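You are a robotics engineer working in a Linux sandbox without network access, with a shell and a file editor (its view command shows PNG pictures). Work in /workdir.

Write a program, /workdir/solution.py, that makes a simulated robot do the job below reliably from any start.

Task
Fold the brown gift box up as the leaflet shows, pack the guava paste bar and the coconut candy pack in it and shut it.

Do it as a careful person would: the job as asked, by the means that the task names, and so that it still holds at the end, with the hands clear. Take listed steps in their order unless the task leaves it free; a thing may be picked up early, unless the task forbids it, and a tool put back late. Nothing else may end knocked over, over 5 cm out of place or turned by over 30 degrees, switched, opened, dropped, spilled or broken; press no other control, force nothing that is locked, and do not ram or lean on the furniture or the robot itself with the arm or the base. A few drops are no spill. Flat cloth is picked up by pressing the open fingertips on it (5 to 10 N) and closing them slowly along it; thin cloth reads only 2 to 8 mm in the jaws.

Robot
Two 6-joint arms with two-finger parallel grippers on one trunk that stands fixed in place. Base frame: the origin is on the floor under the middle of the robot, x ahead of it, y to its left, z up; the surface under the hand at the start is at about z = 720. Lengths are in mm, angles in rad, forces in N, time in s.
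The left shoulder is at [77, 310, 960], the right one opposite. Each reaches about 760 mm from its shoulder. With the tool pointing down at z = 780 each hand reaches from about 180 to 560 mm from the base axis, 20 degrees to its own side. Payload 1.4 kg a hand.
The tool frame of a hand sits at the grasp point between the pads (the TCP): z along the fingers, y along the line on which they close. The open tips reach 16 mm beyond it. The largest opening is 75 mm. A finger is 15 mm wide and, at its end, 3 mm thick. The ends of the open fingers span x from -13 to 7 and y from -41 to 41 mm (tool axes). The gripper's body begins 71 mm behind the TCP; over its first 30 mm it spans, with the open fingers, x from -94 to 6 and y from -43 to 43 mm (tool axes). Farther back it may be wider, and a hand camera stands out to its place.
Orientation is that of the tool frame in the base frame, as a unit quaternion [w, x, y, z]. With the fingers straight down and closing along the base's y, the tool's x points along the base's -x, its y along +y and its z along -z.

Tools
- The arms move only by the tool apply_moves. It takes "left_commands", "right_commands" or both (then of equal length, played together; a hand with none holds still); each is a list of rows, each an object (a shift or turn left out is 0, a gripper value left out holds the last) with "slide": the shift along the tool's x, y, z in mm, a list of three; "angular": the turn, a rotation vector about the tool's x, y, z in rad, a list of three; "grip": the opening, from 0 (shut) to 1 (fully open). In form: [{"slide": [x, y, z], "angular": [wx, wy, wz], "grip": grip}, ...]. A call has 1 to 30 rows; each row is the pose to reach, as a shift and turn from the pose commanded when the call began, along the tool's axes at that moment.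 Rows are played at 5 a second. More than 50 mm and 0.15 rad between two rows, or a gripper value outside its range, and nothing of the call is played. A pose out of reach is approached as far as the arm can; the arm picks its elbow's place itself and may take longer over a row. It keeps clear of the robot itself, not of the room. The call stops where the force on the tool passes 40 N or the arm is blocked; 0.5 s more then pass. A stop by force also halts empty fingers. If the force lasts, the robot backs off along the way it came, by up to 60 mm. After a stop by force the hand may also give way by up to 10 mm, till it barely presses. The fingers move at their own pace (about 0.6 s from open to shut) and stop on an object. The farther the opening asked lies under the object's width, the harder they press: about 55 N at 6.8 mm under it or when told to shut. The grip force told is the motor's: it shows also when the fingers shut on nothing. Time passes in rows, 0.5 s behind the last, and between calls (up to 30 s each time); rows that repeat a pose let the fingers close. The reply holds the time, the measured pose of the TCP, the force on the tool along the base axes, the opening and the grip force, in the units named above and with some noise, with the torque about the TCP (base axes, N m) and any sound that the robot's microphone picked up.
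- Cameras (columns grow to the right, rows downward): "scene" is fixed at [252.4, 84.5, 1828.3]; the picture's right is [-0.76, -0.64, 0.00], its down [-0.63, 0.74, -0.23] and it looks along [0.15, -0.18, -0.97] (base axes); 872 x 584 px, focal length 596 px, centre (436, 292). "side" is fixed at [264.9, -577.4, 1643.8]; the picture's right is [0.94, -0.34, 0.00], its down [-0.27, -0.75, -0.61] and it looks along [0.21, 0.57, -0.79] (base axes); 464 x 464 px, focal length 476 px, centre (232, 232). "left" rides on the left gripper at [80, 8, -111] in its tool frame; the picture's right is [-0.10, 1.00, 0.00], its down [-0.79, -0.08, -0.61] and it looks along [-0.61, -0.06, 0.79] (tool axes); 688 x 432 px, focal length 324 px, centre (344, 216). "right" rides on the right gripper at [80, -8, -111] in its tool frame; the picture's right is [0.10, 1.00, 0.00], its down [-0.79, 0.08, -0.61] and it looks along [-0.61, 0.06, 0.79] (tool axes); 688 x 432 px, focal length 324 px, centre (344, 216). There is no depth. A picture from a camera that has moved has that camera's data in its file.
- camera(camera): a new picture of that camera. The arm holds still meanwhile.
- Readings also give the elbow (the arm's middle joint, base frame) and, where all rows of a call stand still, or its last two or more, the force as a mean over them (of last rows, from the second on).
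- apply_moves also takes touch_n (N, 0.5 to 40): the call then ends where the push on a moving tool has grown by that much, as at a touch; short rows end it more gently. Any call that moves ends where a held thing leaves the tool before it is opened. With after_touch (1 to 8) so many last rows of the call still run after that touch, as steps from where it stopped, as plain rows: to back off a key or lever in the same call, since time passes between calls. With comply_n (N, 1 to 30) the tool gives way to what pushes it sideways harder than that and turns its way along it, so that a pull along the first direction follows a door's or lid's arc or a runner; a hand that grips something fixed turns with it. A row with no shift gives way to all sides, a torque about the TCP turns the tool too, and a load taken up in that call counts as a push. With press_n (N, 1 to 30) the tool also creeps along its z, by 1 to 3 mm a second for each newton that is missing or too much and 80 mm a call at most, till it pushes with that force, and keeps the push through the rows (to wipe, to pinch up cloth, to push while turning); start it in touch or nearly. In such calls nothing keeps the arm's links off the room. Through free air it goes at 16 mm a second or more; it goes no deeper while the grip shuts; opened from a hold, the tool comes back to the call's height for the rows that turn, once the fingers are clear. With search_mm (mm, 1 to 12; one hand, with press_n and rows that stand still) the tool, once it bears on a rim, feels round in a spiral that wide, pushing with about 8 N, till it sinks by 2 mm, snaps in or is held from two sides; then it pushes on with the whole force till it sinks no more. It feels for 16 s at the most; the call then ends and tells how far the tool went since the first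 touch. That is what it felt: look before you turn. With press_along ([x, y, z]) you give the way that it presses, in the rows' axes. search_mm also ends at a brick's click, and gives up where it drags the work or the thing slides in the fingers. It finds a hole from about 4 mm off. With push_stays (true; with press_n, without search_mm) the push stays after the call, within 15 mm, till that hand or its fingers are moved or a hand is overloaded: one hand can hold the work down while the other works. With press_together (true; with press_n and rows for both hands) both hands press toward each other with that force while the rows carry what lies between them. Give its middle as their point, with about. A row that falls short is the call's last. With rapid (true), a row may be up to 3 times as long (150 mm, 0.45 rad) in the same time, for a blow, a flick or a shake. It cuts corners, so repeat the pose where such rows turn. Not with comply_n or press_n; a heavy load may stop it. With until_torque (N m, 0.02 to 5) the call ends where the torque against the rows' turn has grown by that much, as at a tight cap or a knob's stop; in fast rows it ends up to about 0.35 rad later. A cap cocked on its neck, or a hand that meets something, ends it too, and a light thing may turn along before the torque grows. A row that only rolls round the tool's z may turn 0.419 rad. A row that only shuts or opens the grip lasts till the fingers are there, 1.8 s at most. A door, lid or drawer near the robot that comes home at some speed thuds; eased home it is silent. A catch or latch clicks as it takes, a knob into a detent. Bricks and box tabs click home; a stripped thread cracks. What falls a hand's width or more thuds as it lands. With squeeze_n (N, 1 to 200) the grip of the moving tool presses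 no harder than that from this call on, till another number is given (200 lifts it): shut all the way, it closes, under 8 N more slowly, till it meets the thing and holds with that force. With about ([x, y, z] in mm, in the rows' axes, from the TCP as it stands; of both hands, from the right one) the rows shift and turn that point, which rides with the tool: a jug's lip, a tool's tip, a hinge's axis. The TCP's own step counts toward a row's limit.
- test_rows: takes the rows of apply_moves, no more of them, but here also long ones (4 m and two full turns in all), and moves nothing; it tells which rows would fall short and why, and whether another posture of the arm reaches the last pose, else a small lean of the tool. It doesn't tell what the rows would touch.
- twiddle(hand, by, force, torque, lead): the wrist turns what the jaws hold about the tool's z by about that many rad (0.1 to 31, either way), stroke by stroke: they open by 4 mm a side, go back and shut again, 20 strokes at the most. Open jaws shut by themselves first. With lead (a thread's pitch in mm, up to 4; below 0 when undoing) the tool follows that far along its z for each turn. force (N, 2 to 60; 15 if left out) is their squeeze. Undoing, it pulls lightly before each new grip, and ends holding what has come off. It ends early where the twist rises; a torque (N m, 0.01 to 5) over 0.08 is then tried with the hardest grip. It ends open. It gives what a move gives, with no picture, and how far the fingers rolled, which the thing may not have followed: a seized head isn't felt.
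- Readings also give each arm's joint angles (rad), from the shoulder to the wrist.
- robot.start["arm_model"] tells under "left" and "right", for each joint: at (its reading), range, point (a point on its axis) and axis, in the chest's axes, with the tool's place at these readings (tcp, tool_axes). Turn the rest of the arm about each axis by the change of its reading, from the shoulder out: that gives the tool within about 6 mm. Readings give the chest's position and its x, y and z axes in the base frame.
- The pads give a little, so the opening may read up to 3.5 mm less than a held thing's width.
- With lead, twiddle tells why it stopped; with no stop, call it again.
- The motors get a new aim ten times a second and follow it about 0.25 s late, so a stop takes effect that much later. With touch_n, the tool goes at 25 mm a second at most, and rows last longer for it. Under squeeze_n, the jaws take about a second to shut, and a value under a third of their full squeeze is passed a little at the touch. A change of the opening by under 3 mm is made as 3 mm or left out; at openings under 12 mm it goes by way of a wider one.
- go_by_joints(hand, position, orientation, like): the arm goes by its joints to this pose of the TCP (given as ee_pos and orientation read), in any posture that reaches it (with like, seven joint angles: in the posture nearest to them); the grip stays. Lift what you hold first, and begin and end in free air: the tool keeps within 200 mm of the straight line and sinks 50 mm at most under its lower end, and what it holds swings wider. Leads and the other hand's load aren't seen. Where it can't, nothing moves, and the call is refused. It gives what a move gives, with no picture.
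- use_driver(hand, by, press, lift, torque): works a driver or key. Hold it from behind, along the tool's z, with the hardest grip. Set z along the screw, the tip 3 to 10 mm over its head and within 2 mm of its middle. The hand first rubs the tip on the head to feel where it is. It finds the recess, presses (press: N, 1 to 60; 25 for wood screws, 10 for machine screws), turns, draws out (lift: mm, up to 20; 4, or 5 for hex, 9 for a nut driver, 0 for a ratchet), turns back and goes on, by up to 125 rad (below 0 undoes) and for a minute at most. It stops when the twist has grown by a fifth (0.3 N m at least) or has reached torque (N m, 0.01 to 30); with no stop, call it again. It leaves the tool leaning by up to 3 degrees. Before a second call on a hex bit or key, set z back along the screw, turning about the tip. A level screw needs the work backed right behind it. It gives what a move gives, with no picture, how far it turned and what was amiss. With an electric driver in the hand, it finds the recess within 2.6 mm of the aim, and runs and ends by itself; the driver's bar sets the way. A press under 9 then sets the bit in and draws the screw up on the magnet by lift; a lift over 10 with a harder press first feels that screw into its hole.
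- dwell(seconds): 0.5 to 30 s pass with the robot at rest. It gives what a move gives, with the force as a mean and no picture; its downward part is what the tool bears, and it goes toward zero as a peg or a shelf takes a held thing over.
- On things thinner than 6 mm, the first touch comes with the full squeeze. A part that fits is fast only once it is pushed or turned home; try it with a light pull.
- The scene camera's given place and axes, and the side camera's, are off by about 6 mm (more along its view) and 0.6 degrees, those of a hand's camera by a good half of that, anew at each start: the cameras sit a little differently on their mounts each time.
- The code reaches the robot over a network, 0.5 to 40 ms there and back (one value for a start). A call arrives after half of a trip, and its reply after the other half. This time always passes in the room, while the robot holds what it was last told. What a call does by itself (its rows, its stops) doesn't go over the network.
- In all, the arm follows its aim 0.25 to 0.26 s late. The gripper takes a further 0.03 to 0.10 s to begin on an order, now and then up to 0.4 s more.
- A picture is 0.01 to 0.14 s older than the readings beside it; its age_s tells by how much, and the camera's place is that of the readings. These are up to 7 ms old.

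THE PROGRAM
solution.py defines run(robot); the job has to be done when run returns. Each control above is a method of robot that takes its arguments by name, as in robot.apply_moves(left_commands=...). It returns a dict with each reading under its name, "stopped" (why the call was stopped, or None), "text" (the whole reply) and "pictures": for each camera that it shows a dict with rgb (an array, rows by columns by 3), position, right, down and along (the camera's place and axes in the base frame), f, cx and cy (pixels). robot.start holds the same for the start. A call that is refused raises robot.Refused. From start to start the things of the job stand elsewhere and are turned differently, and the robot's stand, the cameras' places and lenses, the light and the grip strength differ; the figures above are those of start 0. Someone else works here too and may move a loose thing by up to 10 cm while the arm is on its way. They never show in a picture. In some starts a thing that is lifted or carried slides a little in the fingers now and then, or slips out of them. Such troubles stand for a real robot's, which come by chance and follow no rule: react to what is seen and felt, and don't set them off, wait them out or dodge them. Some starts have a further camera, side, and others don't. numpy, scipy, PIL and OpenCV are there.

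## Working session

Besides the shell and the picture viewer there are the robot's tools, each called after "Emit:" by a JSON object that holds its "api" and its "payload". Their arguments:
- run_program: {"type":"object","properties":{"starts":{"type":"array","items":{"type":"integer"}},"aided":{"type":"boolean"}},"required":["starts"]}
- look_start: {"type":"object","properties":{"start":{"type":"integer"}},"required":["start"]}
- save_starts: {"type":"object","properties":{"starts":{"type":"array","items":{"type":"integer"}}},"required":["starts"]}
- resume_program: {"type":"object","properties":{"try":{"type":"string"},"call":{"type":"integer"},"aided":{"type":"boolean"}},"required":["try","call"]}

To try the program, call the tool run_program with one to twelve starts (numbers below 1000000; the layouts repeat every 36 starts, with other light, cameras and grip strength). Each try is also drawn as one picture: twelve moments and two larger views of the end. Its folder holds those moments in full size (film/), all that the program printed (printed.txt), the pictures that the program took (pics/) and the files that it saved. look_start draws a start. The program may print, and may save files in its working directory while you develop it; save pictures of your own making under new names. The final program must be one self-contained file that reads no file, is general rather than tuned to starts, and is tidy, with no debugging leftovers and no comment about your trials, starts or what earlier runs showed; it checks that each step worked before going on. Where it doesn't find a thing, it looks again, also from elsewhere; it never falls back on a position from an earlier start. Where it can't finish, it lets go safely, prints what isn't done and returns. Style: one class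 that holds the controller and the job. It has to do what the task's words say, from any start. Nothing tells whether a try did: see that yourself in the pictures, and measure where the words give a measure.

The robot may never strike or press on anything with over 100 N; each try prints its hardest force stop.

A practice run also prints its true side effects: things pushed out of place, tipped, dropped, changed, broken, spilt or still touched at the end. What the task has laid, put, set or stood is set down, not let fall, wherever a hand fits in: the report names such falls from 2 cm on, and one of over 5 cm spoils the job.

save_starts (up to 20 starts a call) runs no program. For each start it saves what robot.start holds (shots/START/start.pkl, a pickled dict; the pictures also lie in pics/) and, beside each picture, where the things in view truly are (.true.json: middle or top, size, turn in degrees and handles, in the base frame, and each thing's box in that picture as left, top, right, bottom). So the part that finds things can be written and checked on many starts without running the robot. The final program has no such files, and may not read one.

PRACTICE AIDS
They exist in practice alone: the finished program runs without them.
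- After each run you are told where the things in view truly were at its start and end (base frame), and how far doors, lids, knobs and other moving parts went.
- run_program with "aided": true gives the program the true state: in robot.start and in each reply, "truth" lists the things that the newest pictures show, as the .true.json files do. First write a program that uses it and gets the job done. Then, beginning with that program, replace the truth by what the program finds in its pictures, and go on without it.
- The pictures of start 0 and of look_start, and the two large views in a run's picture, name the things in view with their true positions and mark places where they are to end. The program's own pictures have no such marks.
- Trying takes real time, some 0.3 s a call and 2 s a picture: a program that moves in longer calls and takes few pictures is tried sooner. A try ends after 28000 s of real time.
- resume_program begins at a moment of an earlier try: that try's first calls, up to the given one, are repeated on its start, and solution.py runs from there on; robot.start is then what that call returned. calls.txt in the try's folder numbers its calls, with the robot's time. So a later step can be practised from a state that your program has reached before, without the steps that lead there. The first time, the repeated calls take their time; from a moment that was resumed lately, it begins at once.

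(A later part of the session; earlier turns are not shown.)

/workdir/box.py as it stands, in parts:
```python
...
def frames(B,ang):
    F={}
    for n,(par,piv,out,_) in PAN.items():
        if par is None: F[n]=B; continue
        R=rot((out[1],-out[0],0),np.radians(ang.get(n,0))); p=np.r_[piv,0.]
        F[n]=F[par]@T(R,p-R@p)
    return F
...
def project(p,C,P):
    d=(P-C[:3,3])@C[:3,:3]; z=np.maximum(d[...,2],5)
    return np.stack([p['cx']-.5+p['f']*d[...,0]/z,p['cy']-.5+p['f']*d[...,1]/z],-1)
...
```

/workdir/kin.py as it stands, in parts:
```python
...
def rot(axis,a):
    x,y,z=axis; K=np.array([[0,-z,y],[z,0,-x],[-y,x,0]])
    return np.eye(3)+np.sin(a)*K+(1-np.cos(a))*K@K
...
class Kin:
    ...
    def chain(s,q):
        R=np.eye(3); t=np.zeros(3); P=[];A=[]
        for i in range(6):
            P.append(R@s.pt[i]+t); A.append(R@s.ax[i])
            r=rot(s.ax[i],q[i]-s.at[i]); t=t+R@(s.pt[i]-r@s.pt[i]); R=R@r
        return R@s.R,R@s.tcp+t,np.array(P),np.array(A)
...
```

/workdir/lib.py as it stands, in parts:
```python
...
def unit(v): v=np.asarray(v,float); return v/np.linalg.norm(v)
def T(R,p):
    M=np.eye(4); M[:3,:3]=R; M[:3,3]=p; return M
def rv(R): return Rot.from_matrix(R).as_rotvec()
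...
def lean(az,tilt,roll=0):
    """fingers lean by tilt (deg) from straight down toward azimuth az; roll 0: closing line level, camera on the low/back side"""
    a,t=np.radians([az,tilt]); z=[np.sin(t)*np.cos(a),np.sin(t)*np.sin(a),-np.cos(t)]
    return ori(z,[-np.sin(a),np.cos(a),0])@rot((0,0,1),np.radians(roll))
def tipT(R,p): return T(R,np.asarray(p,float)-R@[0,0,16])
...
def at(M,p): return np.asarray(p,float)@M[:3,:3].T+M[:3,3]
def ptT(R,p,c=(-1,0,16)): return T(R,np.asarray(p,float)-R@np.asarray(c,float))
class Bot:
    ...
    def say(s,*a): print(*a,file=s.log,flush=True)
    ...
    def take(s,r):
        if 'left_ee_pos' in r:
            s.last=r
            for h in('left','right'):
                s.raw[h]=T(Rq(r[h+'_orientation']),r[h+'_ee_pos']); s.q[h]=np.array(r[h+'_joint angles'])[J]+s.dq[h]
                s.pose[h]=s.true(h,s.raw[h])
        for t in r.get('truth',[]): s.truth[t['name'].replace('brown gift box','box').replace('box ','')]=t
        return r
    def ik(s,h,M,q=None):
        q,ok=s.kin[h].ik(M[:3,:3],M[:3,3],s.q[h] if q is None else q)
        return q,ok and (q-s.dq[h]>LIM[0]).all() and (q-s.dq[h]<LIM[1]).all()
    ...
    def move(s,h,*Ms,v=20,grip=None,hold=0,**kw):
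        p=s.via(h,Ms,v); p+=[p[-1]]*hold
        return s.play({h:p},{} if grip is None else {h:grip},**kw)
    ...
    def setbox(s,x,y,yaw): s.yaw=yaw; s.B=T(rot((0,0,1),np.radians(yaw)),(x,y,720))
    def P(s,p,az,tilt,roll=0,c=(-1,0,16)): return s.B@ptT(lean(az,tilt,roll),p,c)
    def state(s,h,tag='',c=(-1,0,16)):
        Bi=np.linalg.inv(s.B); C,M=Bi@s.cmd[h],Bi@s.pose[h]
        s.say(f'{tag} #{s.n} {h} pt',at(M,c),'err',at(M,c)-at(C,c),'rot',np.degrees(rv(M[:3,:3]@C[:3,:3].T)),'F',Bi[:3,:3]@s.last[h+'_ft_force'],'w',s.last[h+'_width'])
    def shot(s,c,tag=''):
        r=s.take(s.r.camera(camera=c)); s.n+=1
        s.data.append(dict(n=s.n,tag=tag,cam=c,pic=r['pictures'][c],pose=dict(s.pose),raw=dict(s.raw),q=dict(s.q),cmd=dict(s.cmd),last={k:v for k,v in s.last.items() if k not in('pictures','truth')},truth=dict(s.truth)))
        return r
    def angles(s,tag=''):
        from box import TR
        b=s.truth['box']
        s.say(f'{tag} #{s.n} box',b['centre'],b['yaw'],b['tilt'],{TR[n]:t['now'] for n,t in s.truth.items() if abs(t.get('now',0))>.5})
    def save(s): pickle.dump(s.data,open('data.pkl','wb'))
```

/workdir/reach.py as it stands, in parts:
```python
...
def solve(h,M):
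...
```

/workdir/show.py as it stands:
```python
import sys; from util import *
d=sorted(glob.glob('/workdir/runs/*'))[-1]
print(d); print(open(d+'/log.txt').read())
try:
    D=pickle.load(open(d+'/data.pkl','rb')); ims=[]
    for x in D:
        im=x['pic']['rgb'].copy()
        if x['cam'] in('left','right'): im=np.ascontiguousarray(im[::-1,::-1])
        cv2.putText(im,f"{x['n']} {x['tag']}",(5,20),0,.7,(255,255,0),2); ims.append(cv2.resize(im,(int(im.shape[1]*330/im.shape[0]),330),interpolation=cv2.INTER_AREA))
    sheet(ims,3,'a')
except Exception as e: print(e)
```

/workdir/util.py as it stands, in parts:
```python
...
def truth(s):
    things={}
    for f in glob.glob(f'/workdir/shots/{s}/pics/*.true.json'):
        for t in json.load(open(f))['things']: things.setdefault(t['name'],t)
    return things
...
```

```bash
cd /workdir; cat > solution.py <<'E'
import sys; sys.path.insert(0,'/workdir')
from lib import *
def run(robot):
    b=Bot(robot); b.setbox(361,-76,-96.3); P=b.P
    c=(-1,-39,16)
    b.move('right',P((200,80,150),180,20,90),v=40)
    b.move('left',P((-55,0,60),30,25),P((-55,0,12),30,25),grip=0,v=30)
    b.move('left',P((-55,0,-14),30,25),hold=1,v=8); b.state('left')
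    O=(180,60,90,c)
    b.move('right',P((150,78,60),*O),P((150,78,8),*O),grip=1,v=30); b.state('right','',c)
    for z in(0,-4,-8):
        b.move('right',P((150,78,z),*O),hold=1); b.state('right',f'z{z}',c)
    b.shot('right')
    for x in(135,128,121,114):
        b.move('right',P((x,78,-6),*O),v=5); b.state('right',f'x{x}',c); b.angles()
    b.shot('right'); b.angles()
    for x,z in((114,2),(114,10),(110,20),(102,28),(85,33)):
        b.move('right',P((x,78,z),*O),v=5); b.state('right',f'x{x} z{z}',c); b.angles()
    b.shot('right'); b.shot('side'); b.angles()
    b.move('right',P((160,78,60),*O),v=20); b.shot('right'); b.angles()
    b.save()
E
```

```text
(no output)
```

Emit:
{"api": "run_program", "payload": {"starts": [15], "aided": true}}

```text
start 15: the program ran to its end; ended at 23 s after 22 calls; force stops 0; side effects: sweets box is still touched; picture: runs/006_start15/film.png
truly, at the start (base frame, mm): brown gift box middle [361.0, -76.0, 721.0], turned -96.0 degrees; guava paste bar middle [310.0, 324.0, 730.0], turned -55.0 degrees; brown gift box inside top [365.0, -77.0, 723.0], turned -96.0 degrees; coconut candy pack middle [317.0, -425.0, 729.0], turned -29.0 degrees; brown gift box left wall top middle [378.0, 78.0, 721.0], turned to -0.0 degrees (shut 90.0, open 0.0); brown gift box left front ear middle [292.0, 40.0, 721.0], turned to -0.0 degrees (shut 90.0, open 0.0); brown gift box left inner wall middle [382.0, 111.0, 721.0], turned to -0.0 degrees (shut 90.0, open 0.0); brown gift box left outer wall middle [374.0, 43.0, 721.0], turned to -0.0 degrees (shut 90.0, open 0.0); brown gift box right outer wall middle [347.0, -195.0, 721.0], turned to -0.0 degrees (shut 90.0, open 0.0); brown gift box right wall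 top middle [343.0, -230.0, 721.0], turned to -0.0 degrees (shut 90.0, open 0.0); brown gift box right inner wall middle [340.0, -264.0, 721.0], turned to -0.0 degrees (shut 90.0, open 0.0); brown gift box left back ear middle [454.0, 22.0, 721.0], turned to 0.0 degrees (shut 90.0, open 0.0); brown gift box right front ear middle [268.0, -174.0, 721.0], turned to -0.0 degrees (shut 90.0, open 0.0); brown gift box right back ear middle [430.0, -192.0, 721.0], turned to 0.0 degrees (shut 90.0, open 0.0); brown gift box front wall middle [279.0, -67.0, 721.0], turned to 0.0 degrees (shut 90.0, open 0.0); brown gift box back wall middle [443.0, -85.0, 721.0], turned to -0.0 degrees (shut 90.0, open 0.0)
truly, at the end (base frame, mm): brown gift box middle [376.0, -74.0, 721.0], turned -86.0 degrees; guava paste bar middle [310.0, 324.0, 730.0], turned -55.0 degrees; brown gift box inside top [380.0, -74.0, 723.0], turned -86.0 degrees; coconut candy pack middle [317.0, -425.0, 729.0], turned -29.0 degrees; brown gift box left outer wall middle [367.0, 46.0, 722.0], turned to 0.0 degrees (shut 90.0, open 0.0); brown gift box left back ear middle [450.0, 39.0, 722.0], turned to 0.0 degrees (shut 90.0, open 0.0); brown gift box left front ear middle [287.0, 28.0, 722.0], turned to 0.0 degrees (shut 90.0, open 0.0); brown gift box left wall top middle [365.0, 80.0, 722.0], turned to -0.0 degrees (shut 90.0, open 0.0); brown gift box back wall middle [459.0, -68.0, 721.0], turned to 0.0 degrees (shut 90.0, open 0.0); brown gift box front wall middle [293.0, -80.0, 722.0], turned to 0.0 degrees (shut 90.0, open 0.0); brown gift box right wall top middle [386.0, -229.0, 722.0], turned to 0.0 degrees (shut 90.0, open 0.0); brown gift box right inner wall middle [389.0, -262.0,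 723.0], turned to 0.0 degrees (shut 90.0, open 0.0); brown gift box right outer wall middle [384.0, -194.0, 722.0], turned to 0.8 degrees (shut 90.0, open 0.0); brown gift box right back ear middle [464.0, -176.0, 722.0], turned to 1.1 degrees (shut 90.0, open 0.0); brown gift box left inner wall middle [363.0, 114.0, 722.0], turned to -0.0 degrees (shut 90.0, open 0.0); brown gift box right lid wing middle [546.0, -163.0, 722.0], turned to 0.0 degrees (shut 90.0, open 0.0)
truly, parts that move: brown gift box left wall top turns from 90 (shut) to 0 (open) degrees: -0 at the start, -0 to -0 on the way, -0 at the end; brown gift box left front ear turns from 90 (shut) to 0 (open) degrees: -0 at the start, -0 to -0 on the way, 0 at the end; brown gift box left inner wall turns from 90 (shut) to 0 (open) degrees: -0 at the start, -0 to -0 on the way, -0 at the end; brown gift box left outer wall turns from 90 (shut) to 0 (open) degrees: -0 at the start, -0 to -0 on the way, 0 at the end; brown gift box right outer wall turns from 90 (shut) to 0 (open) degrees: -0 at the start, -0 to 0.9 on the way, 0.8 at the end; brown gift box right wall top turns from 90 (shut) to 0 (open) degrees: -0 at the start, -0 to -0 on the way, 0 at the end; brown gift box right inner wall turns from 90 (shut) to 0 (open) degrees: -0 at the start, -0 to -0 on the way, 0 at the end; brown gift box left back ear turns from 90 (shut) to 0 (open) degrees: 0 at the start, 0 to 0 on the way, 0 at the end
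```

```bash
cd /workdir; python3 show.py
```

```text
/workdir/runs/006_start15
 #3 left pt [-54.2   2.4   3.2] err [ 0.8  2.4 17.2] rot [ 0.2 -0.   0.4] F [-4.2 -4.1  9.7] w 0.0
 #4 right pt [150.7  78.1   8.8] err [0.7 0.1 0.8] rot [-0.1 -0.2 -0. ] F [-1.  -3.8  3.4] w 75.0
z0 #5 right pt [150.   77.    2.7] err [ 0.  -1.   2.7] rot [-0.4 -0.1 -0.1] F [-0.5 -2.   2.1] w 75.0
z-4 #6 right pt [150.   77.4   2.3] err [-0.  -0.6  6.3] rot [-0.5  0.1 -0.2] F [-1.2 -2.6  3.5] w 75.0
z-8 #7 right pt [149.1  77.3   2.1] err [-0.9 -0.7 10.1] rot [-0.8  0.8 -0.5] F [-1.1 -2.4  4.7] w 74.8
x135 #9 right pt [143.7  80.1   2. ] err [8.7 2.1 8. ] rot [-1.3  0.4 -1.9] F [5.9 0.9 3.2] w 74.8
 #9 box [361.0, -77.0, 721.0] -96.0 0 {}
x128 #10 right pt [132.1  83.3   2.2] err [4.1 5.3 8.2] rot [-0.   0.4 -1. ] F [2.7 0.8 3.5] w 74.8
 #10 box [370.0, -76.0, 721.0] -91.0 0 {}
x121 #11 right pt [126.6  85.7   2. ] err [5.6 7.7 8. ] rot [ 0.4  0.5 -1.3] F [5.7 5.8 2.2] w 75.0
 #11 box [374.0, -75.0, 722.0] -87.0 0 {}
x114 #12 right pt [123.   89.7   2.2] err [ 9.  11.7  8.2] rot [ 1.1  0.3 -1.6] F [5.6 1.4 2.6] w 74.8
 #12 box [376.0, -74.0, 721.0] -86.0 0 {}
 #13 box [376.0, -74.0, 721.0] -86.0 0 {}
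x114 z2 #14 right pt [123.4  89.3   3.2] err [ 9.4 11.3  1.2] rot [ 1.5 -0.4 -1.4] F [ 4.5  5.4 -2.5] w 75.0
 #14 box [376.0, -74.0, 721.0] -86.0 0 {}
x114 z10 #15 right pt [123.2  88.5   6.2] err [ 9.2 10.5 -3.8] rot [ 1.9 -1.3 -1. ] F [ 2.6  3.4 -1.7] w 75.0
 #15 box [376.0, -74.0, 721.0] -86.0 0 {'outerR': 0.9, 'bearR': 2.5}
x110 z20 #16 right pt [114.   78.2  14.7] err [ 4.   0.2 -5.3] rot [-0.3 -1.4 -0.2] F [-0.4  2.1 -3.9] w 75.0
 #16 box [376.0, -74.0, 721.0] -86.0 0 {'outerR': 0.9, 'bearR': 1.1}
x102 z28 #17 right pt [105.1  77.5  23.4] err [ 3.1 -0.5 -4.6] rot [-0.4 -1.2 -0.1] F [-0.4  2.1 -0.5] w 75.0
 #17 box [376.0, -74.0, 721.0] -86.0 0 {'outerR': 0.9, 'bearR': 1.1}
x85 z33 #18 right pt [87.  77.8 29.2] err [ 2.  -0.2 -3.8] rot [-0.3 -0.7 -0.3] F [ 1.2  2.6 -1.4] w 75.0
 #18 box [376.0, -74.0, 721.0] -86.0 0 {'outerR': 0.9, 'bearR': 1.1}
 #20 box [376.0, -74.0, 721.0] -86.0 0 {'outerR': 0.9, 'bearR': 1.1}
 #22 box [376.0, -74.0, 721.0] -86.0 0 {'outerR': 0.8, 'bearR': 1.1}
```

View /workdir/v/a.png

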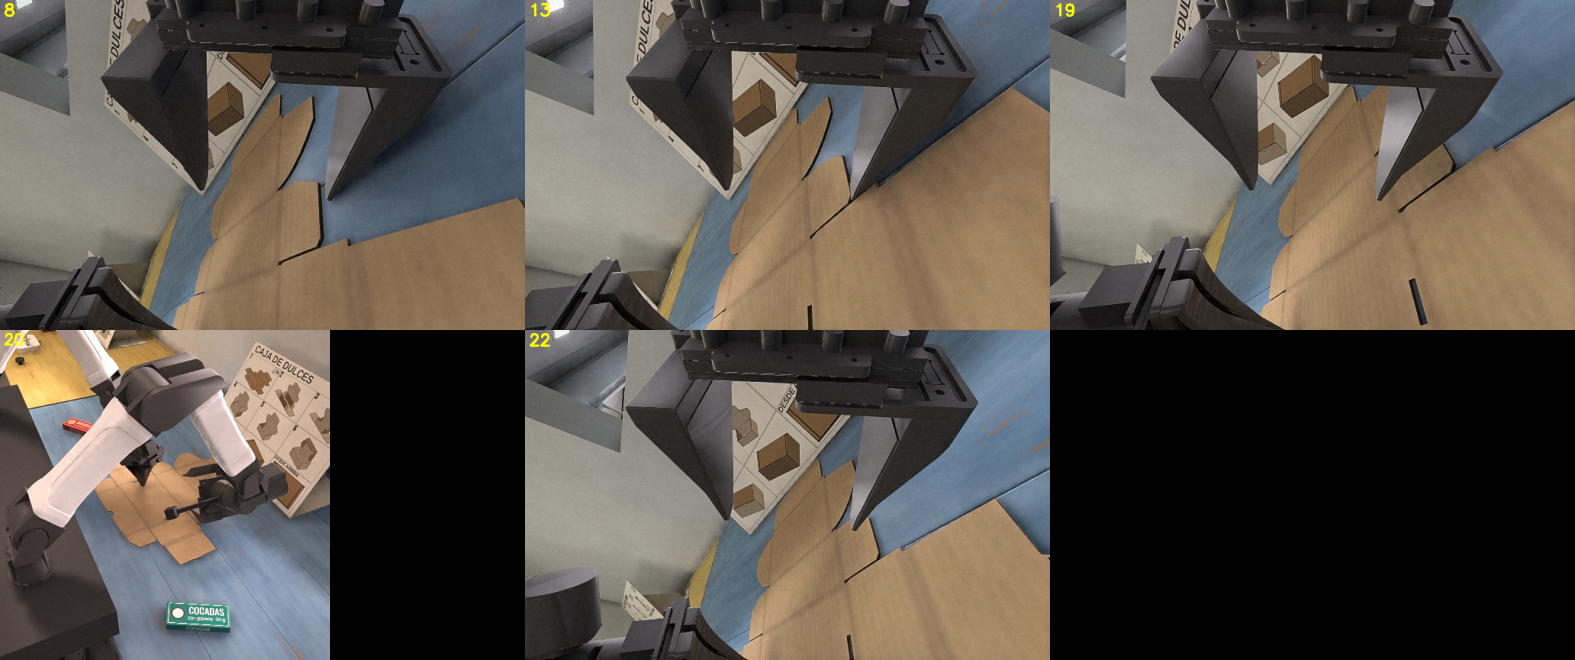

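```bash
cd /workdir; cat > solution.py <<'E'
import sys; sys.path.insert(0,'/workdir')
from lib import *
def run(robot):
    b=Bot(robot); b.setbox(361,-76,-96.3); P=b.P
    b.move('right',P((240,25,150),180,20,90),v=40)
    b.move('left',P((-55,0,60),0,25),P((-55,0,12),0,25),grip=1,v=30)
    b.move('left',P((-55,0,-22),0,25),hold=1,v=8); b.state('left')
    b.shot('scene')
    for name,O,g in(('pad20',(180,20,90,(-1,-37.5,16)),1),('pad45',(180,45,90,(-1,-37.5,16)),1),('pad3',(180,3,90,(-1,-37.5,16)),1),('shut y 30',(180,30,90,(-1,0,16)),0),('shut -x',(180,5,0,(-8,0,16)),0)):
        c=O[3]; b.say(name)
        b.move('right',P((232,25,40),*O),P((232,25,8),*O),P((232,25,-4),*O),grip=g,v=15,hold=1); b.state('right','',c)
        b.move('right',P((202,25,-3),*O),v=5); b.state('right','in',c)
        for x,z in((202,6),(202,12),(202,20),(198,34)):
            b.move('right',P((x,25,z),*O),v=3); b.state('right',f'x{x} z{z}',c); b.angles()
        b.shot('right',name)
        b.move('right',P((250,25,34),*O),v=10); b.angles('free')
        if b.truth['right outer wall']['now']>2:
            b.move('right',P((250,25,90),*O),P((190,25,90),*O),P((205,25,-4),*O),P((205,25,40),*O),v=20); b.angles('flat')
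    b.save()
E
```

```text
(no output)
```

Emit:
{"api": "run_program", "payload": {"starts": [15], "aided": true}}

```text
start 15: the program ran to its end; ended at 66 s after 44 calls; force stops 0; side effects: sweets box is still touched; picture: runs/007_start15/film.png
truly, at the start (base frame, mm): brown gift box middle [361.0, -76.0, 721.0], turned -96.0 degrees; guava paste bar middle [310.0, 324.0, 730.0], turned -55.0 degrees; brown gift box inside top [365.0, -77.0, 723.0], turned -96.0 degrees; coconut candy pack middle [317.0, -425.0, 729.0], turned -29.0 degrees; brown gift box left wall top middle [378.0, 78.0, 721.0], turned to -0.0 degrees (shut 90.0, open 0.0); brown gift box left front ear middle [292.0, 40.0, 721.0], turned to -0.0 degrees (shut 90.0, open 0.0); brown gift box left inner wall middle [382.0, 111.0, 721.0], turned to -0.0 degrees (shut 90.0, open 0.0); brown gift box left outer wall middle [374.0, 43.0, 721.0], turned to -0.0 degrees (shut 90.0, open 0.0); brown gift box right outer wall middle [347.0, -195.0, 721.0], turned to -0.0 degrees (shut 90.0, open 0.0); brown gift box right wall top middle [343.0, -230.0, 721.0], turned to -0.0 degrees (shut 90.0, open 0.0); brown gift box right inner wall middle [340.0, -264.0, 721.0], turned to -0.0 degrees (shut 90.0, open 0.0); brown gift box left back ear middle [454.0, 22.0, 721.0], turned to 0.0 degrees (shut 90.0, open 0.0); brown gift box right front ear middle [268.0, -174.0, 721.0], turned to -0.0 degrees (shut 90.0, open 0.0); brown gift box right back ear middle [430.0, -192.0, 721.0], turned to 0.0 degrees (shut 90.0, open 0.0); brown gift box front wall middle [279.0, -67.0, 721.0], turned to 0.0 degrees (shut 90.0, open 0.0); brown gift box back wall middle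 [443.0, -85.0, 721.0], turned to -0.0 degrees (shut 90.0, open 0.0)
truly, at the end (base frame, mm): brown gift box middle [363.0, -76.0, 721.0], turned -96.0 degrees; guava paste bar middle [310.0, 324.0, 730.0], turned -55.0 degrees; brown gift box inside top [367.0, -77.0, 723.0], turned -96.0 degrees; coconut candy pack middle [317.0, -425.0, 729.0], turned -29.0 degrees; brown gift box left outer wall middle [375.0, 43.0, 722.0], turned to 0.0 degrees (shut 90.0, open 0.0); brown gift box right inner wall middle [345.0, -264.0, 724.0], turned to 1.3 degrees (shut 90.0, open 0.0); brown gift box left back ear middle [455.0, 23.0, 722.0], turned to 0.0 degrees (shut 90.0, open 0.0); brown gift box left wall top middle [379.0, 78.0, 722.0], turned to -0.0 degrees (shut 90.0, open 0.0); brown gift box left front ear middle [293.0, 39.0, 722.0], turned to 0.0 degrees (shut 90.0, open 0.0); brown gift box back wall middle [446.0, -85.0, 721.0], turned to 0.0 degrees (shut 90.0, open 0.0); brown gift box front wall middle [281.0, -68.0, 722.0], turned to 0.0 degrees (shut 90.0, open 0.0); brown gift box right wall top middle [348.0, -230.0, 722.0], turned to 1.2 degrees (shut 90.0, open 0.0); brown gift box left inner wall middle [382.0, 111.0, 722.0], turned to -0.0 degrees (shut 90.0, open 0.0); brown gift box right outer wall middle [352.0, -196.0, 722.0], turned to 0.3 degrees (shut 90.0, open 0.0); brown gift box right back ear middle [434.0, -191.0, 722.0], turned to 0.0 degrees (shut 90.0, open 0.0); brown gift box left lid wing middle [537.0, 7.0, 722.0], turned to 0.0 degrees (shut 90.0, open 0.0)
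truly, parts that move: brown gift box left wall top turns from 90 (shut) to 0 (open) degrees: -0 at the start, -0 to -0 on the way, -0 at the end; brown gift box left front ear turns from 90 (shut) to 0 (open) degrees: -0 at the start, -0 to -0 on the way, 0 at the end; brown gift box left inner wall turns from 90 (shut) to 0 (open) degrees: -0 at the start, -0 to -0 on the way, -0 at the end; brown gift box left outer wall turns from 90 (shut) to 0 (open) degrees: -0 at the start, -0 to -0 on the way, 0 at the end; brown gift box right outer wall turns from 90 (shut) to 0 (open) degrees: -0 at the start, -0 to 5.3 on the way, 0.3 at the end; brown gift box right wall top turns from 90 (shut) to 0 (open) degrees: -0 at the start, -0.1 to 9.4 on the way, 1.2 at the end; brown gift box right inner wall turns from 90 (shut) to 0 (open) degrees: -0 at the start, -0 to 9 on the way, 1.3 at the end; brown gift box left back ear turns from 90 (shut) to 0 (open) degrees: 0 at the start, 0 to 0 on the way, 0 at the end
```

```bash
cd /workdir; python3 show.py
```

```text
/workdir/runs/007_start15
 #3 left pt [-53.8   1.6   2.4] err [ 1.2  1.6 24.4] rot [-0.1 -0.4  0.3] F [-4.8 -4.5 12.5] w 75.0
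pad20
 #5 right pt [233.1  27.5   2. ] err [1.1 2.5 6. ] rot [ 0.2 -0.2 -0.1] F [1.3 0.8 6. ] w 74.8
in #6 right pt [229.1  27.8   1.8] err [27.1  2.8  4.8] rot [ 0.3 -5.7 -0.3] F [5.8 1.1 5.5] w 75.0
x202 z6 #7 right pt [225.3  27.8   3. ] err [23.3  2.8 -3. ] rot [ 0.5 -4.8 -0.1] F [ 5.7  4.  -0.9] w 75.0
 #7 box [362.0, -77.0, 721.0] -96.0 0 {}
x202 z12 #8 right pt [225.2  28.    8.5] err [23.2  3.  -3.5] rot [ 0.7 -4.8 -0.1] F [ 5.4  2.8 -1.7] w 75.0
 #8 box [362.0, -77.0, 721.0] -96.0 0 {'outerR': 1.8, 'topR': 0.7}
x202 z20 #9 right pt [224.7  27.6  15.9] err [22.7  2.6 -4.1] rot [ 0.7 -4.8 -0.1] F [ 5.1 -0.  -2.2] w 75.0
 #9 box [362.0, -77.0, 721.0] -96.0 0 {'outerR': 2.8, 'topR': 3.0, 'innerR': 2.7}
x198 z34 #10 right pt [220.5  28.   30.6] err [22.5  3.  -3.4] rot [ 0.8 -5.  -0. ] F [5.7 0.3 0.4] w 75.0
 #10 box [362.0, -77.0, 721.0] -96.0 0 {'outerR': 3.5, 'topR': 9.2, 'innerR': 9.0}
free #12 box [362.0, -77.0, 721.0] -96.0 0 {}
pad45
 #13 right pt [231.3  25.5   3.1] err [-0.7  0.5  7.1] rot [-0.  -0.1 -0.2] F [ 0.2 -1.8  4. ] w 74.8
in #14 right pt [223.5  33.1   2.7] err [21.5  8.1  5.7] rot [ 0.9 -3.2 -1.7] F [9.  0.3 6.3] w 75.0
x202 z6 #15 right pt [222.9  31.8   3.7] err [20.9  6.8 -2.3] rot [ 1.  -3.9 -1. ] F [ 6.9 -2.   5. ] w 75.0
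 #15 box [363.0, -76.0, 721.0] -96.0 0 {}
x202 z12 #16 right pt [223.4  32.1   5. ] err [21.4  7.1 -7. ] rot [ 1.4 -4.2 -0.6] F [ 7.2  2.5 -1.8] w 75.0
 #16 box [363.0, -76.0, 721.0] -96.0 0 {}
x202 z20 #17 right pt [205.4  24.2  15.9] err [ 3.4 -0.8 -4.1] rot [-0.  -1.1  0.4] F [-0.4  1.2 -0.3] w 75.0
 #17 box [363.0, -76.0, 721.0] -96.0 0 {}
x198 z34 #18 right pt [200.8  23.9  30.6] err [ 2.8 -1.1 -3.4] rot [-0.1 -0.7  0.2] F [ 0.9  0.7 -0.6] w 75.0
 #18 box [363.0, -76.0, 721.0] -96.0 0 {}
free #20 box [363.0, -76.0, 721.0] -96.0 0 {}
pad3
 #21 right pt [231.1  26.1   1.6] err [-0.9  1.1  5.6] rot [ 0.3  0.3 -0.1] F [ 0.8 -0.2  6. ] w 75.0
in #22 right pt [223.7  25.7   5.6] err [21.7  0.7  8.6] rot [ 0.  -4.  -0.1] F [ 7.7 -3.5  7.8] w 74.8
x202 z6 #23 right pt [223.6  25.5   6.6] err [21.6  0.5  0.6] rot [ 0.  -4.1 -0.1] F [ 5.6  2.2 -0.9] w 75.0
 #23 box [363.0, -76.0, 721.0] -96.0 0 {'topR': 2.1, 'innerR': 1.8}
x202 z12 #24 right pt [223.5  25.3  11.6] err [21.5  0.3 -0.4] rot [ 0.1 -4.2  0. ] F [ 5.5  2.7 -2.5] w 75.0
 #24 box [363.0, -76.0, 721.0] -96.0 0 {'outerR': 2.2, 'topR': 2.1, 'innerR': 1.8}
x202 z20 #25 right pt [222.9  25.5  19.6] err [20.9  0.5 -0.4] rot [ 0.2 -4.5  0.3] F [ 4.1 -0.  -0.9] w 75.0
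 #25 box [363.0, -76.0, 721.0] -96.0 0 {'outerR': 4.2, 'topR': 3.7, 'innerR': 3.3}
x198 z34 #26 right pt [218.7  25.6  34.2] err [20.7  0.6  0.2] rot [ 0.2 -4.5  0.3] F [ 5.6  0.2 -0.1] w 75.0
 #26 box [363.0, -76.0, 721.0] -96.0 0 {'outerR': 5.3, 'topR': 9.4, 'innerR': 8.9}
free #28 box [363.0, -76.0, 721.0] -96.0 0 {}
shut y 30
 #29 right pt [232.2  25.9   1.8] err [0.2 0.9 5.8] rot [-0.   0.  -0.1] F [-0.8 -2.6  4.5] w 0.0
in #30 right pt [225.2  28.7   1.6] err [23.2  3.7  4.6] rot [ 0.1 -3.7 -0.8] F [9.8 0.8 7.7] w 0.0
x202 z6 #31 right pt [225.2  28.2   2.3] err [23.2  3.2 -3.7] rot [ 0.1 -4.2 -0.5] F [ 7.5 -0.6  2.8] w 0.0
 #31 box [363.0, -76.0, 721.0] -96.0 0 {}
x202 z12 #32 right pt [211.3  28.6   8.6] err [ 9.3  3.6 -3.4] rot [ 0.4 -2.4  0.4] F [ 0.8  2.6 -0.4] w 0.0
 #32 box [363.0, -76.0, 721.0] -96.0 0 {}
x202 z20 #33 right pt [204.6  24.5  17.2] err [ 2.6 -0.5 -2.8] rot [-0.3 -0.9  0.1] F [ 0.9  0.8 -1.2] w 0.0
 #33 box [363.0, -76.0, 721.0] -96.0 0 {}
x198 z34 #34 right pt [200.7  24.5  30.8] err [ 2.7 -0.5 -3.2] rot [-0.4 -0.8  0. ] F [ 0.3  3.4 -0.5] w 0.0
 #34 box [363.0, -76.0, 721.0] -96.0 0 {}
free #36 box [363.0, -76.0, 721.0] -96.0 0 {}
shut -x
 #37 right pt [231.5  26.4   2.4] err [-0.5  1.4  6.4] rot [ 0.2  0.2 -0.1] F [ 0.  -2.8  6.3] w 0.0
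in #38 right pt [223.4  26.1   1.9] err [21.4  1.1  4.9] rot [ 0.5 -4.8 -1. ] F [ 6.4 -2.1  5.1] w 0.0
x202 z6 #39 right pt [223.2  26.2   5.8] err [21.2  1.2 -0.2] rot [ 0.5 -4.8 -1. ] F [ 4.5  1.1 -0.7] w 0.0
 #39 box [363.0, -76.0, 721.0] -96.0 0 {'outerR': 1.1}
x202 z12 #40 right pt [208.7  23.4  10.6] err [ 6.7 -1.6 -1.4] rot [-0.2 -1.6 -0.1] F [ 0.1  0.9 -3.4] w 0.0
 #40 box [363.0, -76.0, 721.0] -96.0 0 {'topR': 1.2, 'innerR': 1.3}
x202 z20 #41 right pt [203.9  24.   17.9] err [ 1.9 -1.  -2.1] rot [-0.2 -0.4 -0. ] F [ 0.   0.6 -1.6] w 0.0
 #41 box [363.0, -76.0, 721.0] -96.0 0 {'topR': 1.2, 'innerR': 1.3}
x198 z34 #42 right pt [199.4  23.8  31.8] err [ 1.4 -1.2 -2.2] rot [-0.2 -0.4 -0. ] F [ 0.3  1.7 -1.3] w 0.0
 #42 box [363.0, -76.0, 721.0] -96.0 0 {'topR': 1.2, 'innerR': 1.3}
free #44 box [363.0, -76.0, 721.0] -96.0 0 {'topR': 1.2, 'innerR': 1.3}
```

```bash
cd /workdir; cat > solution.py <<'E'
import sys; sys.path.insert(0,'/workdir')
from lib import *
def run(robot):
    b=Bot(robot); b.setbox(361,-76,-96.3); P=b.P
    b.move('right',P((120,-80,150),180,25),v=40)
    b.move('left',P((-50,0,60),0,40),P((-50,0,14),0,40),grip=1,v=30)
    b.move('left',P((-50,0,-22),0,40),hold=1,v=8); b.state('left')
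    b.shot('scene')
    c=(4,37.5,16)
    def Q(x,y,z,pitch=8): return b.B@ptT(rot((1,0,0),np.radians(pitch))@lean(180,25),(x,y,z),c)
    X=30
    b.move('right',Q(X,-128,40),Q(X,-128,8),Q(X,-128,-3),grip=1,v=15,hold=1); b.state('right','',c)
    b.move('right',Q(X,-95,-1),v=5); b.state('right','in',c); b.angles(); b.shot('right')
    def arc(a,r): a=np.radians(a); return Q(X,-51.5-r*np.cos(a),1.5+62*np.sin(a)*min(1,1.35-a*.45))
    for a,r in((5,40),(10,40),(20,40),(30,42),(45,48),(60,55),(75,50),(90,50)):
        b.move('right',arc(a,r),v=3); b.state('right',f'a{a}',c); b.angles()
        if a in(20,60): b.shot('right',str(a))
    b.shot('right','90')
    for y in(-51,-35,-20,-5):
        b.move('right',Q(X,y,30),v=5); b.state('right',f'y{y}',c); b.angles('held')
        b.move('right',Q(X,-100,30),v=10); b.angles('free'); b.take(robot.dwell(seconds=3)); b.angles('later')
    b.shot('right','end');b.shot('side')
    b.save()
E
```

```text
(no output)
```

Emit:
{"api": "run_program", "payload": {"starts": [15], "aided": true}}

```text
start 15: the program ran to its end; ended at 61 s after 32 calls; force stops 0; side effects: sweets box is still touched; picture: runs/008_start15/film.png
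truly, at the start (base frame, mm): brown gift box middle [361.0, -76.0, 721.0], turned -96.0 degrees; guava paste bar middle [310.0, 324.0, 730.0], turned -55.0 degrees; brown gift box inside top [365.0, -77.0, 723.0], turned -96.0 degrees; coconut candy pack middle [317.0, -425.0, 729.0], turned -29.0 degrees; brown gift box left wall top middle [378.0, 78.0, 721.0], turned to -0.0 degrees (shut 90.0, open 0.0); brown gift box left front ear middle [292.0, 40.0, 721.0], turned to -0.0 degrees (shut 90.0, open 0.0); brown gift box left inner wall middle [382.0, 111.0, 721.0], turned to -0.0 degrees (shut 90.0, open 0.0); brown gift box left outer wall middle [374.0, 43.0, 721.0], turned to -0.0 degrees (shut 90.0, open 0.0); brown gift box right outer wall middle [347.0, -195.0, 721.0], turned to -0.0 degrees (shut 90.0, open 0.0); brown gift box right wall top middle [343.0, -230.0, 721.0], turned to -0.0 degrees (shut 90.0, open 0.0); brown gift box right inner wall middle [340.0, -264.0, 721.0], turned to -0.0 degrees (shut 90.0, open 0.0); brown gift box left back ear middle [454.0, 22.0, 721.0], turned to 0.0 degrees (shut 90.0, open 0.0); brown gift box right front ear middle [268.0, -174.0, 721.0], turned to -0.0 degrees (shut 90.0, open 0.0); brown gift box right back ear middle [430.0, -192.0, 721.0], turned to 0.0 degrees (shut 90.0, open 0.0); brown gift box front wall middle [279.0, -67.0, 721.0], turned to 0.0 degrees (shut 90.0, open 0.0); brown gift box back wall middle [443.0, -85.0, 721.0], turned to -0.0 degrees (shut 90.0, open 0.0)
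truly, at the end (base frame, mm): brown gift box middle [376.0, -84.0, 721.0], turned -96.0 degrees; guava paste bar middle [310.0, 324.0, 730.0], turned -55.0 degrees; brown gift box inside top [380.0, -85.0, 723.0], turned -96.0 degrees; coconut candy pack middle [317.0, -425.0, 729.0], turned -29.0 degrees; brown gift box front wall middle [294.0, -76.0, 722.0], turned to 0.1 degrees (shut 90.0, open 0.0); brown gift box left outer wall middle [389.0, 35.0, 722.0], turned to 0.0 degrees (shut 90.0, open 0.0); brown gift box left back ear middle [468.0, 14.0, 722.0], turned to 0.0 degrees (shut 90.0, open 0.0); brown gift box left wall top middle [392.0, 70.0, 722.0], turned to -0.0 degrees (shut 90.0, open 0.0); brown gift box right front ear middle [284.0, -183.0, 722.0], turned to 0.0 degrees (shut 90.0, open 0.0); brown gift box left front ear middle [306.0, 31.0, 722.0], turned to 0.0 degrees (shut 90.0, open 0.0); brown gift box back wall middle [459.0, -93.0, 722.0], turned to -0.0 degrees (shut 90.0, open 0.0); brown gift box left inner wall middle [396.0, 104.0, 722.0], turned to -0.0 degrees (shut 90.0, open 0.0); brown gift box right outer wall middle [364.0, -203.0, 722.0], turned to 0.1 degrees (shut 90.0, open 0.0); brown gift box right wall top middle [360.0, -238.0, 722.0], turned to -0.0 degrees (shut 90.0, open 0.0); brown gift box left lid wing middle [550.0, -2.0, 722.0], turned to 0.0 degrees (shut 90.0, open 0.0); brown gift box lid middle [540.0, -101.0, 722.0], turned to 0.0 degrees (shut 90.0, open 0.0)
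truly, parts that move: brown gift box left wall top turns from 90 (shut) to 0 (open) degrees: -0 at the start, -0 to -0 on the way, -0 at the end; brown gift box left front ear turns from 90 (shut) to 0 (open) degrees: -0 at the start, -0 to -0 on the way, 0 at the end; brown gift box left inner wall turns from 90 (shut) to 0 (open) degrees: -0 at the start, -0 to -0 on the way, -0 at the end; brown gift box left outer wall turns from 90 (shut) to 0 (open) degrees: -0 at the start, -0 to -0 on the way, 0 at the end; brown gift box right outer wall turns from 90 (shut) to 0 (open) degrees: -0 at the start, -0 to 0.2 on the way, 0.1 at the end; brown gift box right wall top turns from 90 (shut) to 0 (open) degrees: -0 at the start, -0 to -0 on the way, -0 at the end; brown gift box right inner wall turns from 90 (shut) to 0 (open) degrees: -0 at the start, -0 to -0 on the way, -0 at the end; brown gift box left back ear turns from 90 (shut) to 0 (open) degrees: 0 at the start, 0 to 0 on the way, 0 at the end
```

```bash
cd /workdir; python3 show.py
```

```text
/workdir/runs/008_start15
 #3 left pt [-41.    5.4   4.2] err [ 9.   5.4 26.2] rot [ 0.1 -2.8 -0.1] F [-3.7 -2.5 11.1] w 75.0
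 #5 right pt [  12.3 -115.8   15.3] err [-17.7  12.2  18.3] rot [3.3 4.9 0.4] F [12.7 -9.3 18.9] w 74.5
in #6 right pt [  13.7 -103.1   17. ] err [-16.3  -8.1  18. ] rot [-0.   5.7  5.5] F [ 15.  -12.8  19.3] w 74.0
 #6 box [377.0, -78.0, 721.0] -96.0 0 {}
a5 #8 right pt [  17.6 -100.8   19.7] err [-12.4  -9.4  12.8] rot [-0.8  4.2  5.1] F [  9.5 -10.5  12.3] w 74.2
 #8 box [377.0, -78.0, 721.0] -96.0 0 {}
a10 #9 right pt [ 23.1 -95.3  18.8] err [-6.9 -4.4  6.6] rot [-0.2  2.4  2.7] F [ 2.6 -3.2  4. ] w 75.0
 #9 box [377.0, -79.0, 722.0] -96.0 0 {}
a20 #10 right pt [ 30.7 -91.7  21. ] err [ 0.7 -2.6 -1.7] rot [-0.4 -0.2  0.4] F [-0.7 -0.1 -1.4] w 75.0
 #10 box [376.0, -82.0, 721.0] -96.0 0 {}
a30 #12 right pt [ 30.6 -89.8  31.1] err [ 0.6 -1.9 -1.4] rot [-0.3 -0.1  0.2] F [-0.1 -0.1 -1.4] w 75.0
 #12 box [376.0, -82.0, 721.0] -96.0 0 {}
a45 #13 right pt [ 30.6 -87.7  43. ] err [ 0.6 -2.3 -2.2] rot [-0.3 -0.1  0. ] F [ 1.  -0.3 -1.5] w 75.0
 #13 box [376.0, -82.0, 721.0] -96.0 0 {}
a60 #14 right pt [ 31.3 -80.1  47.5] err [ 1.3 -1.1 -1.2] rot [-0.1 -0.2 -0. ] F [ 1.9 -4.3  0.3] w 75.0
 #14 box [376.0, -82.0, 721.0] -96.0 0 {}
a75 #16 right pt [ 30.  -64.6  48.3] err [ 0.  -0.1  1.2] rot [ 0.3  0.  -0.2] F [-0.3 -2.6  1.8] w 75.0
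 #16 box [376.0, -82.0, 721.0] -96.0 0 {}
a90 #17 right pt [ 29.2 -51.6  43. ] err [-0.8 -0.1  1.6] rot [ 0.1  0.1 -0.1] F [ 0.2 -1.2  2.8] w 75.0
 #17 box [376.0, -82.0, 721.0] -96.0 0 {}
y-51 #19 right pt [ 29.3 -50.2  31.9] err [-0.7  0.8  1.9] rot [ 0.1  0.1 -0.1] F [ 0.9 -0.5  1.2] w 75.0
held #19 box [376.0, -83.0, 721.0] -96.0 0 {}
free #20 box [376.0, -83.0, 721.0] -96.0 0 {}
later #20 box [376.0, -83.0, 721.0] -96.0 0 {}
y-35 #21 right pt [ 29.4 -35.1  30.8] err [-0.6 -0.1  0.8] rot [ 0.1  0.1 -0.2] F [ 0.4 -0.7  1. ] w 75.0
held #21 box [376.0, -83.0, 721.0] -96.0 0 {}
free #22 box [376.0, -83.0, 721.0] -96.0 0 {}
later #22 box [376.0, -83.0, 721.0] -96.0 0 {}
y-20 #23 right pt [ 30.  -28.3  30.6] err [ 0.  -8.3  0.6] rot [-1.2  0.2  0.8] F [ 1.4 -3.   1.3] w 75.0
held #23 box [376.0, -84.0, 721.0] -96.0 0 {}
free #24 box [376.0, -84.0, 721.0] -96.0 0 {}
later #24 box [376.0, -84.0, 721.0] -96.0 0 {}
y-5 #25 right pt [ 31.8 -30.   29.9] err [  1.8 -25.   -0.1] rot [-4.  -0.4  2.7] F [ 1.5 -6.2  2.8] w 75.0
held #25 box [376.0, -84.0, 721.0] -96.0 0 {}
free #26 box [376.0, -84.0, 721.0] -96.0 0 {}
later #26 box [376.0, -84.0, 721.0] -96.0 0 {}
```

View /workdir/v/a.png

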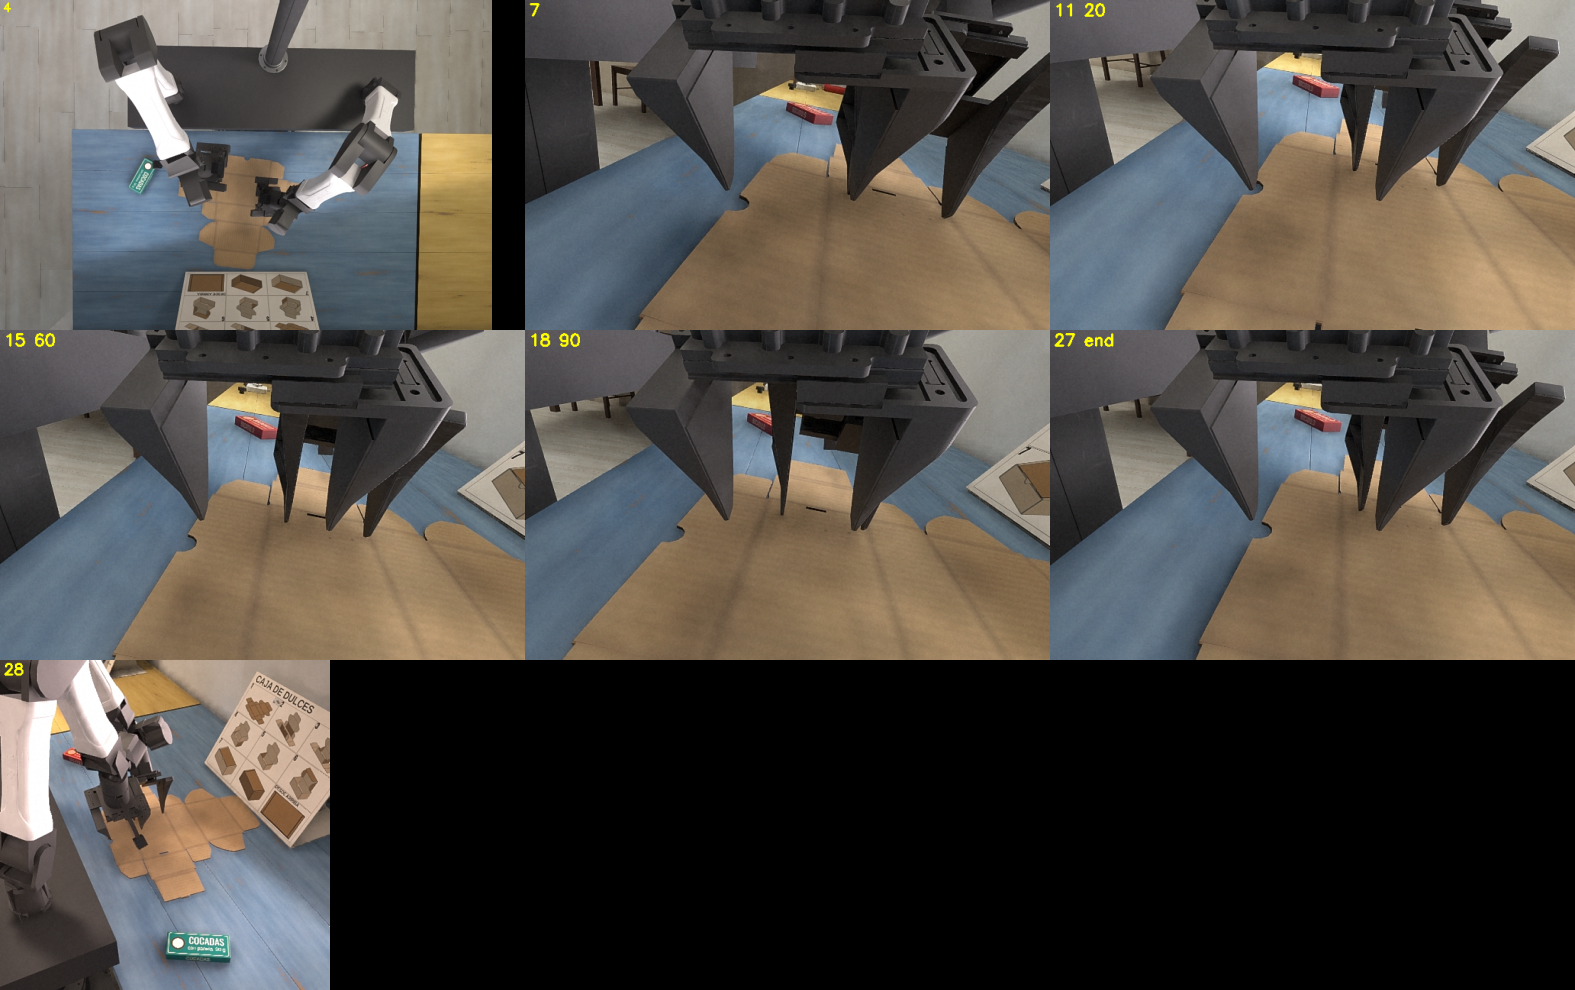

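```bash
cd /workdir; cat > geo.py <<'E'
from util import *; from lib import *; from box import *; from reach import solve,K
from scipy.spatial import cKDTree
def seg(a,b,r,n=None):
    a,b=np.array(a,float),np.array(b,float); n=n or int(np.linalg.norm(b-a)/(r*.6))+2
    return np.c_[np.linspace(a,b,n),np.full(n,r)]
def hand_pts(w):
    S=[]
    for s in(1,-1):
        for z in np.arange(16,-57,-4.):
            d=16-z; th=np.interp(d,[0,25,66,72],[3,6,19,19]); x0=np.interp(d,[0,37,50,62,72],[-8,-41,-56,-80,-88])
            for x in np.linspace(x0,5,int((5-x0)/5)+2):
                for y in(0,th): S.append((x,s*(w/2+y),z,0))
    for x in np.linspace(-86,-2,8):
        for y in np.linspace(-35,35,7):
            for z in(-63,-78): S.append((x,y,z,8))
    return np.vstack([S,seg((-44,0,-100),(-44,0,-170),31),seg((-60,0,-166),(-90,0,-166),31),seg((-15,0,-120),(80,0,-120),12),[(83,0,-119,22)]])
HP={w:hand_pts(w) for w in(0,20,50,75)}
def arm_pts(h,q,w=75):
    R,p,P,A=K[h].chain(q); H=HP[min(HP,key=lambda k:abs(k-w))].copy(); H[:,:3]=H[:,:3]@R.T+p
    j6=p+R@[-84,0,-166]
    return np.vstack([H,seg(P[3],j6,32),seg(P[3]-A[3]*25,P[3]+A[3]*25,33),seg(P[2],P[3],36),seg(P[1],P[2],42)])
def gap(a,b):
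    d=np.linalg.norm(a[:,None,:3]-b[None,:,:3],axis=2)-a[:,3,None]-b[None,:,3]; return d.min()
def panel_gap(a,B,ang):
    out={}
    for n,M in frames(B,ang).items():
        p=at(np.linalg.inv(M),a[:,:3]); poly=PAN[n][3]; e=np.roll(poly,-1,0)-poly; nr=np.c_[e[:,1],-e[:,0]]/np.linalg.norm(e,axis=1)[:,None]
        d2=np.maximum((np.einsum('pkj,kj->pk',p[:,None,:2]-poly,nr)).max(1),0)
        out[n]=(np.hypot(d2,p[:,2])-1.5-a[:,3]).min()
    return out
def check(B,ang={},tag='',**hands):
    pts={}; s=tag
    for h,(M,w) in hands.items():
        m,q=solve(h,M)
        if q is None: print(tag,h,'unreachable'); return
        pts[h]=a=arm_pts(h,q,w); wx=K[h].chain(q)[2][3]
        g=panel_gap(a,B,ang)
        s+=f' | {h} lim {m:.2f} j5 {wx.round(0)} low {(a[a[:,3]>0,2]-a[a[:,3]>0,3]).min()-720:.0f} near '+','.join(f'{n}:{v:.0f}' for n,v in g.items() if v<8 and (n in ang or v<-2))
    if len(pts)==2: s+=f' | gap {gap(*pts.values()):.0f}'
    print(s); return pts
def view(pts,B,ang,eyes=((-500,-300,450),(0,-650,250),(650,0,250))):
    ims=[]
    for e in eyes:
        c=at(B,(0,0,60)); e=at(B,e); z=unit(c-e); x=unit(np.cross(z,[0,0,1])); C=T(np.c_[x,np.cross(z,x),z],e); p=dict(f=700,cx=300,cy=260,rgb=np.full((420,600,3),255,np.uint8))
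        items=[]
        for n,M in frames(B,ang).items():
            P=at(M,np.c_[PAN[n][3],np.zeros(len(PAN[n][3]))]); items.append((np.linalg.norm(P.mean(0)-e)+(300 if P[:,2].max()<725 else 0),'p',project(p,C,P),None))
        for h,a in pts.items():
            for s in a:
                d=(s[:3]-e)@z
                if d>100: items.append((d,h,project(p,C,s[:3]),max(1.5,s[3])*700/d))
        im=p['rgb']
        for d,k,uv,r in sorted(items,key=lambda t:-t[0]):
            if k=='p': cv2.fillPoly(im,[uv.astype(np.int32)],(210,170,120)); cv2.polylines(im,[uv.astype(np.int32)],True,(90,60,20))
            else: g=int(np.clip(200-(d-450)*.5,40,230)); cv2.circle(im,tuple(uv.astype(int)),int(r),(g,g//2,g//2) if k=='left' else (g//2,g//2,g),-1)
        ims.append(im)
    return ims
E
cat > solution.py <<'E'
import sys; sys.path.insert(0,'/workdir')
from lib import *
def run(robot):
    b=Bot(robot); h='right'; rec=[]
    for (y,az,tilt,roll) in ((-150,0,0,0),(-150,0,0,-90),(-150,0,20,0),(-150,0,45,0),(-150,0,45,-80),(-150,0,60,0),(0,30,30,0),(0,60,45,0),(0,90,30,0),(-100,90,45,0),(-100,90,20,90),(-300,0,30,0),(-300,0,0,0),(50,0,0,0)):
      for z in(725,800):
        R=lean(az,tilt,roll); x0=360+200*np.sin(np.radians(tilt))*np.cos(np.radians(az))
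        M=tipT(R,(x0,y,z)); 
        if z==725:
            b.move(h,tipT(R,(x0,y,860)),v=45)
        rows=[]
        Ms=[tipT(R,(x0-10*i,y,z)) for i in range(30)]
        for M in Ms:
            D=np.linalg.inv(b.rcmd[h])@M; rows.append({'slide':D[:3,3].tolist(),'angular':rv(D[:3,:3]).tolist()})
        t=robot.test_rows(right_commands=rows)['text']
        import re
        m=re.search(r'\(row (\d+): ([^;]*)',t)
        if m:
            i=int(m.group(1))-1; q=b.ik(h,Ms[i])[0]; P=b.kin[h].chain(q)[2]
            b.say((y,az,tilt,roll,z),'x',round(x0-10*i),m.group(2),'j5',P[3].round(0),'cam',at(Ms[i],(80,-8,-111)).round(0),q.round(2).tolist())
        else: b.say((y,az,tilt,roll,z),t)
E
```

```text
(no output)
```

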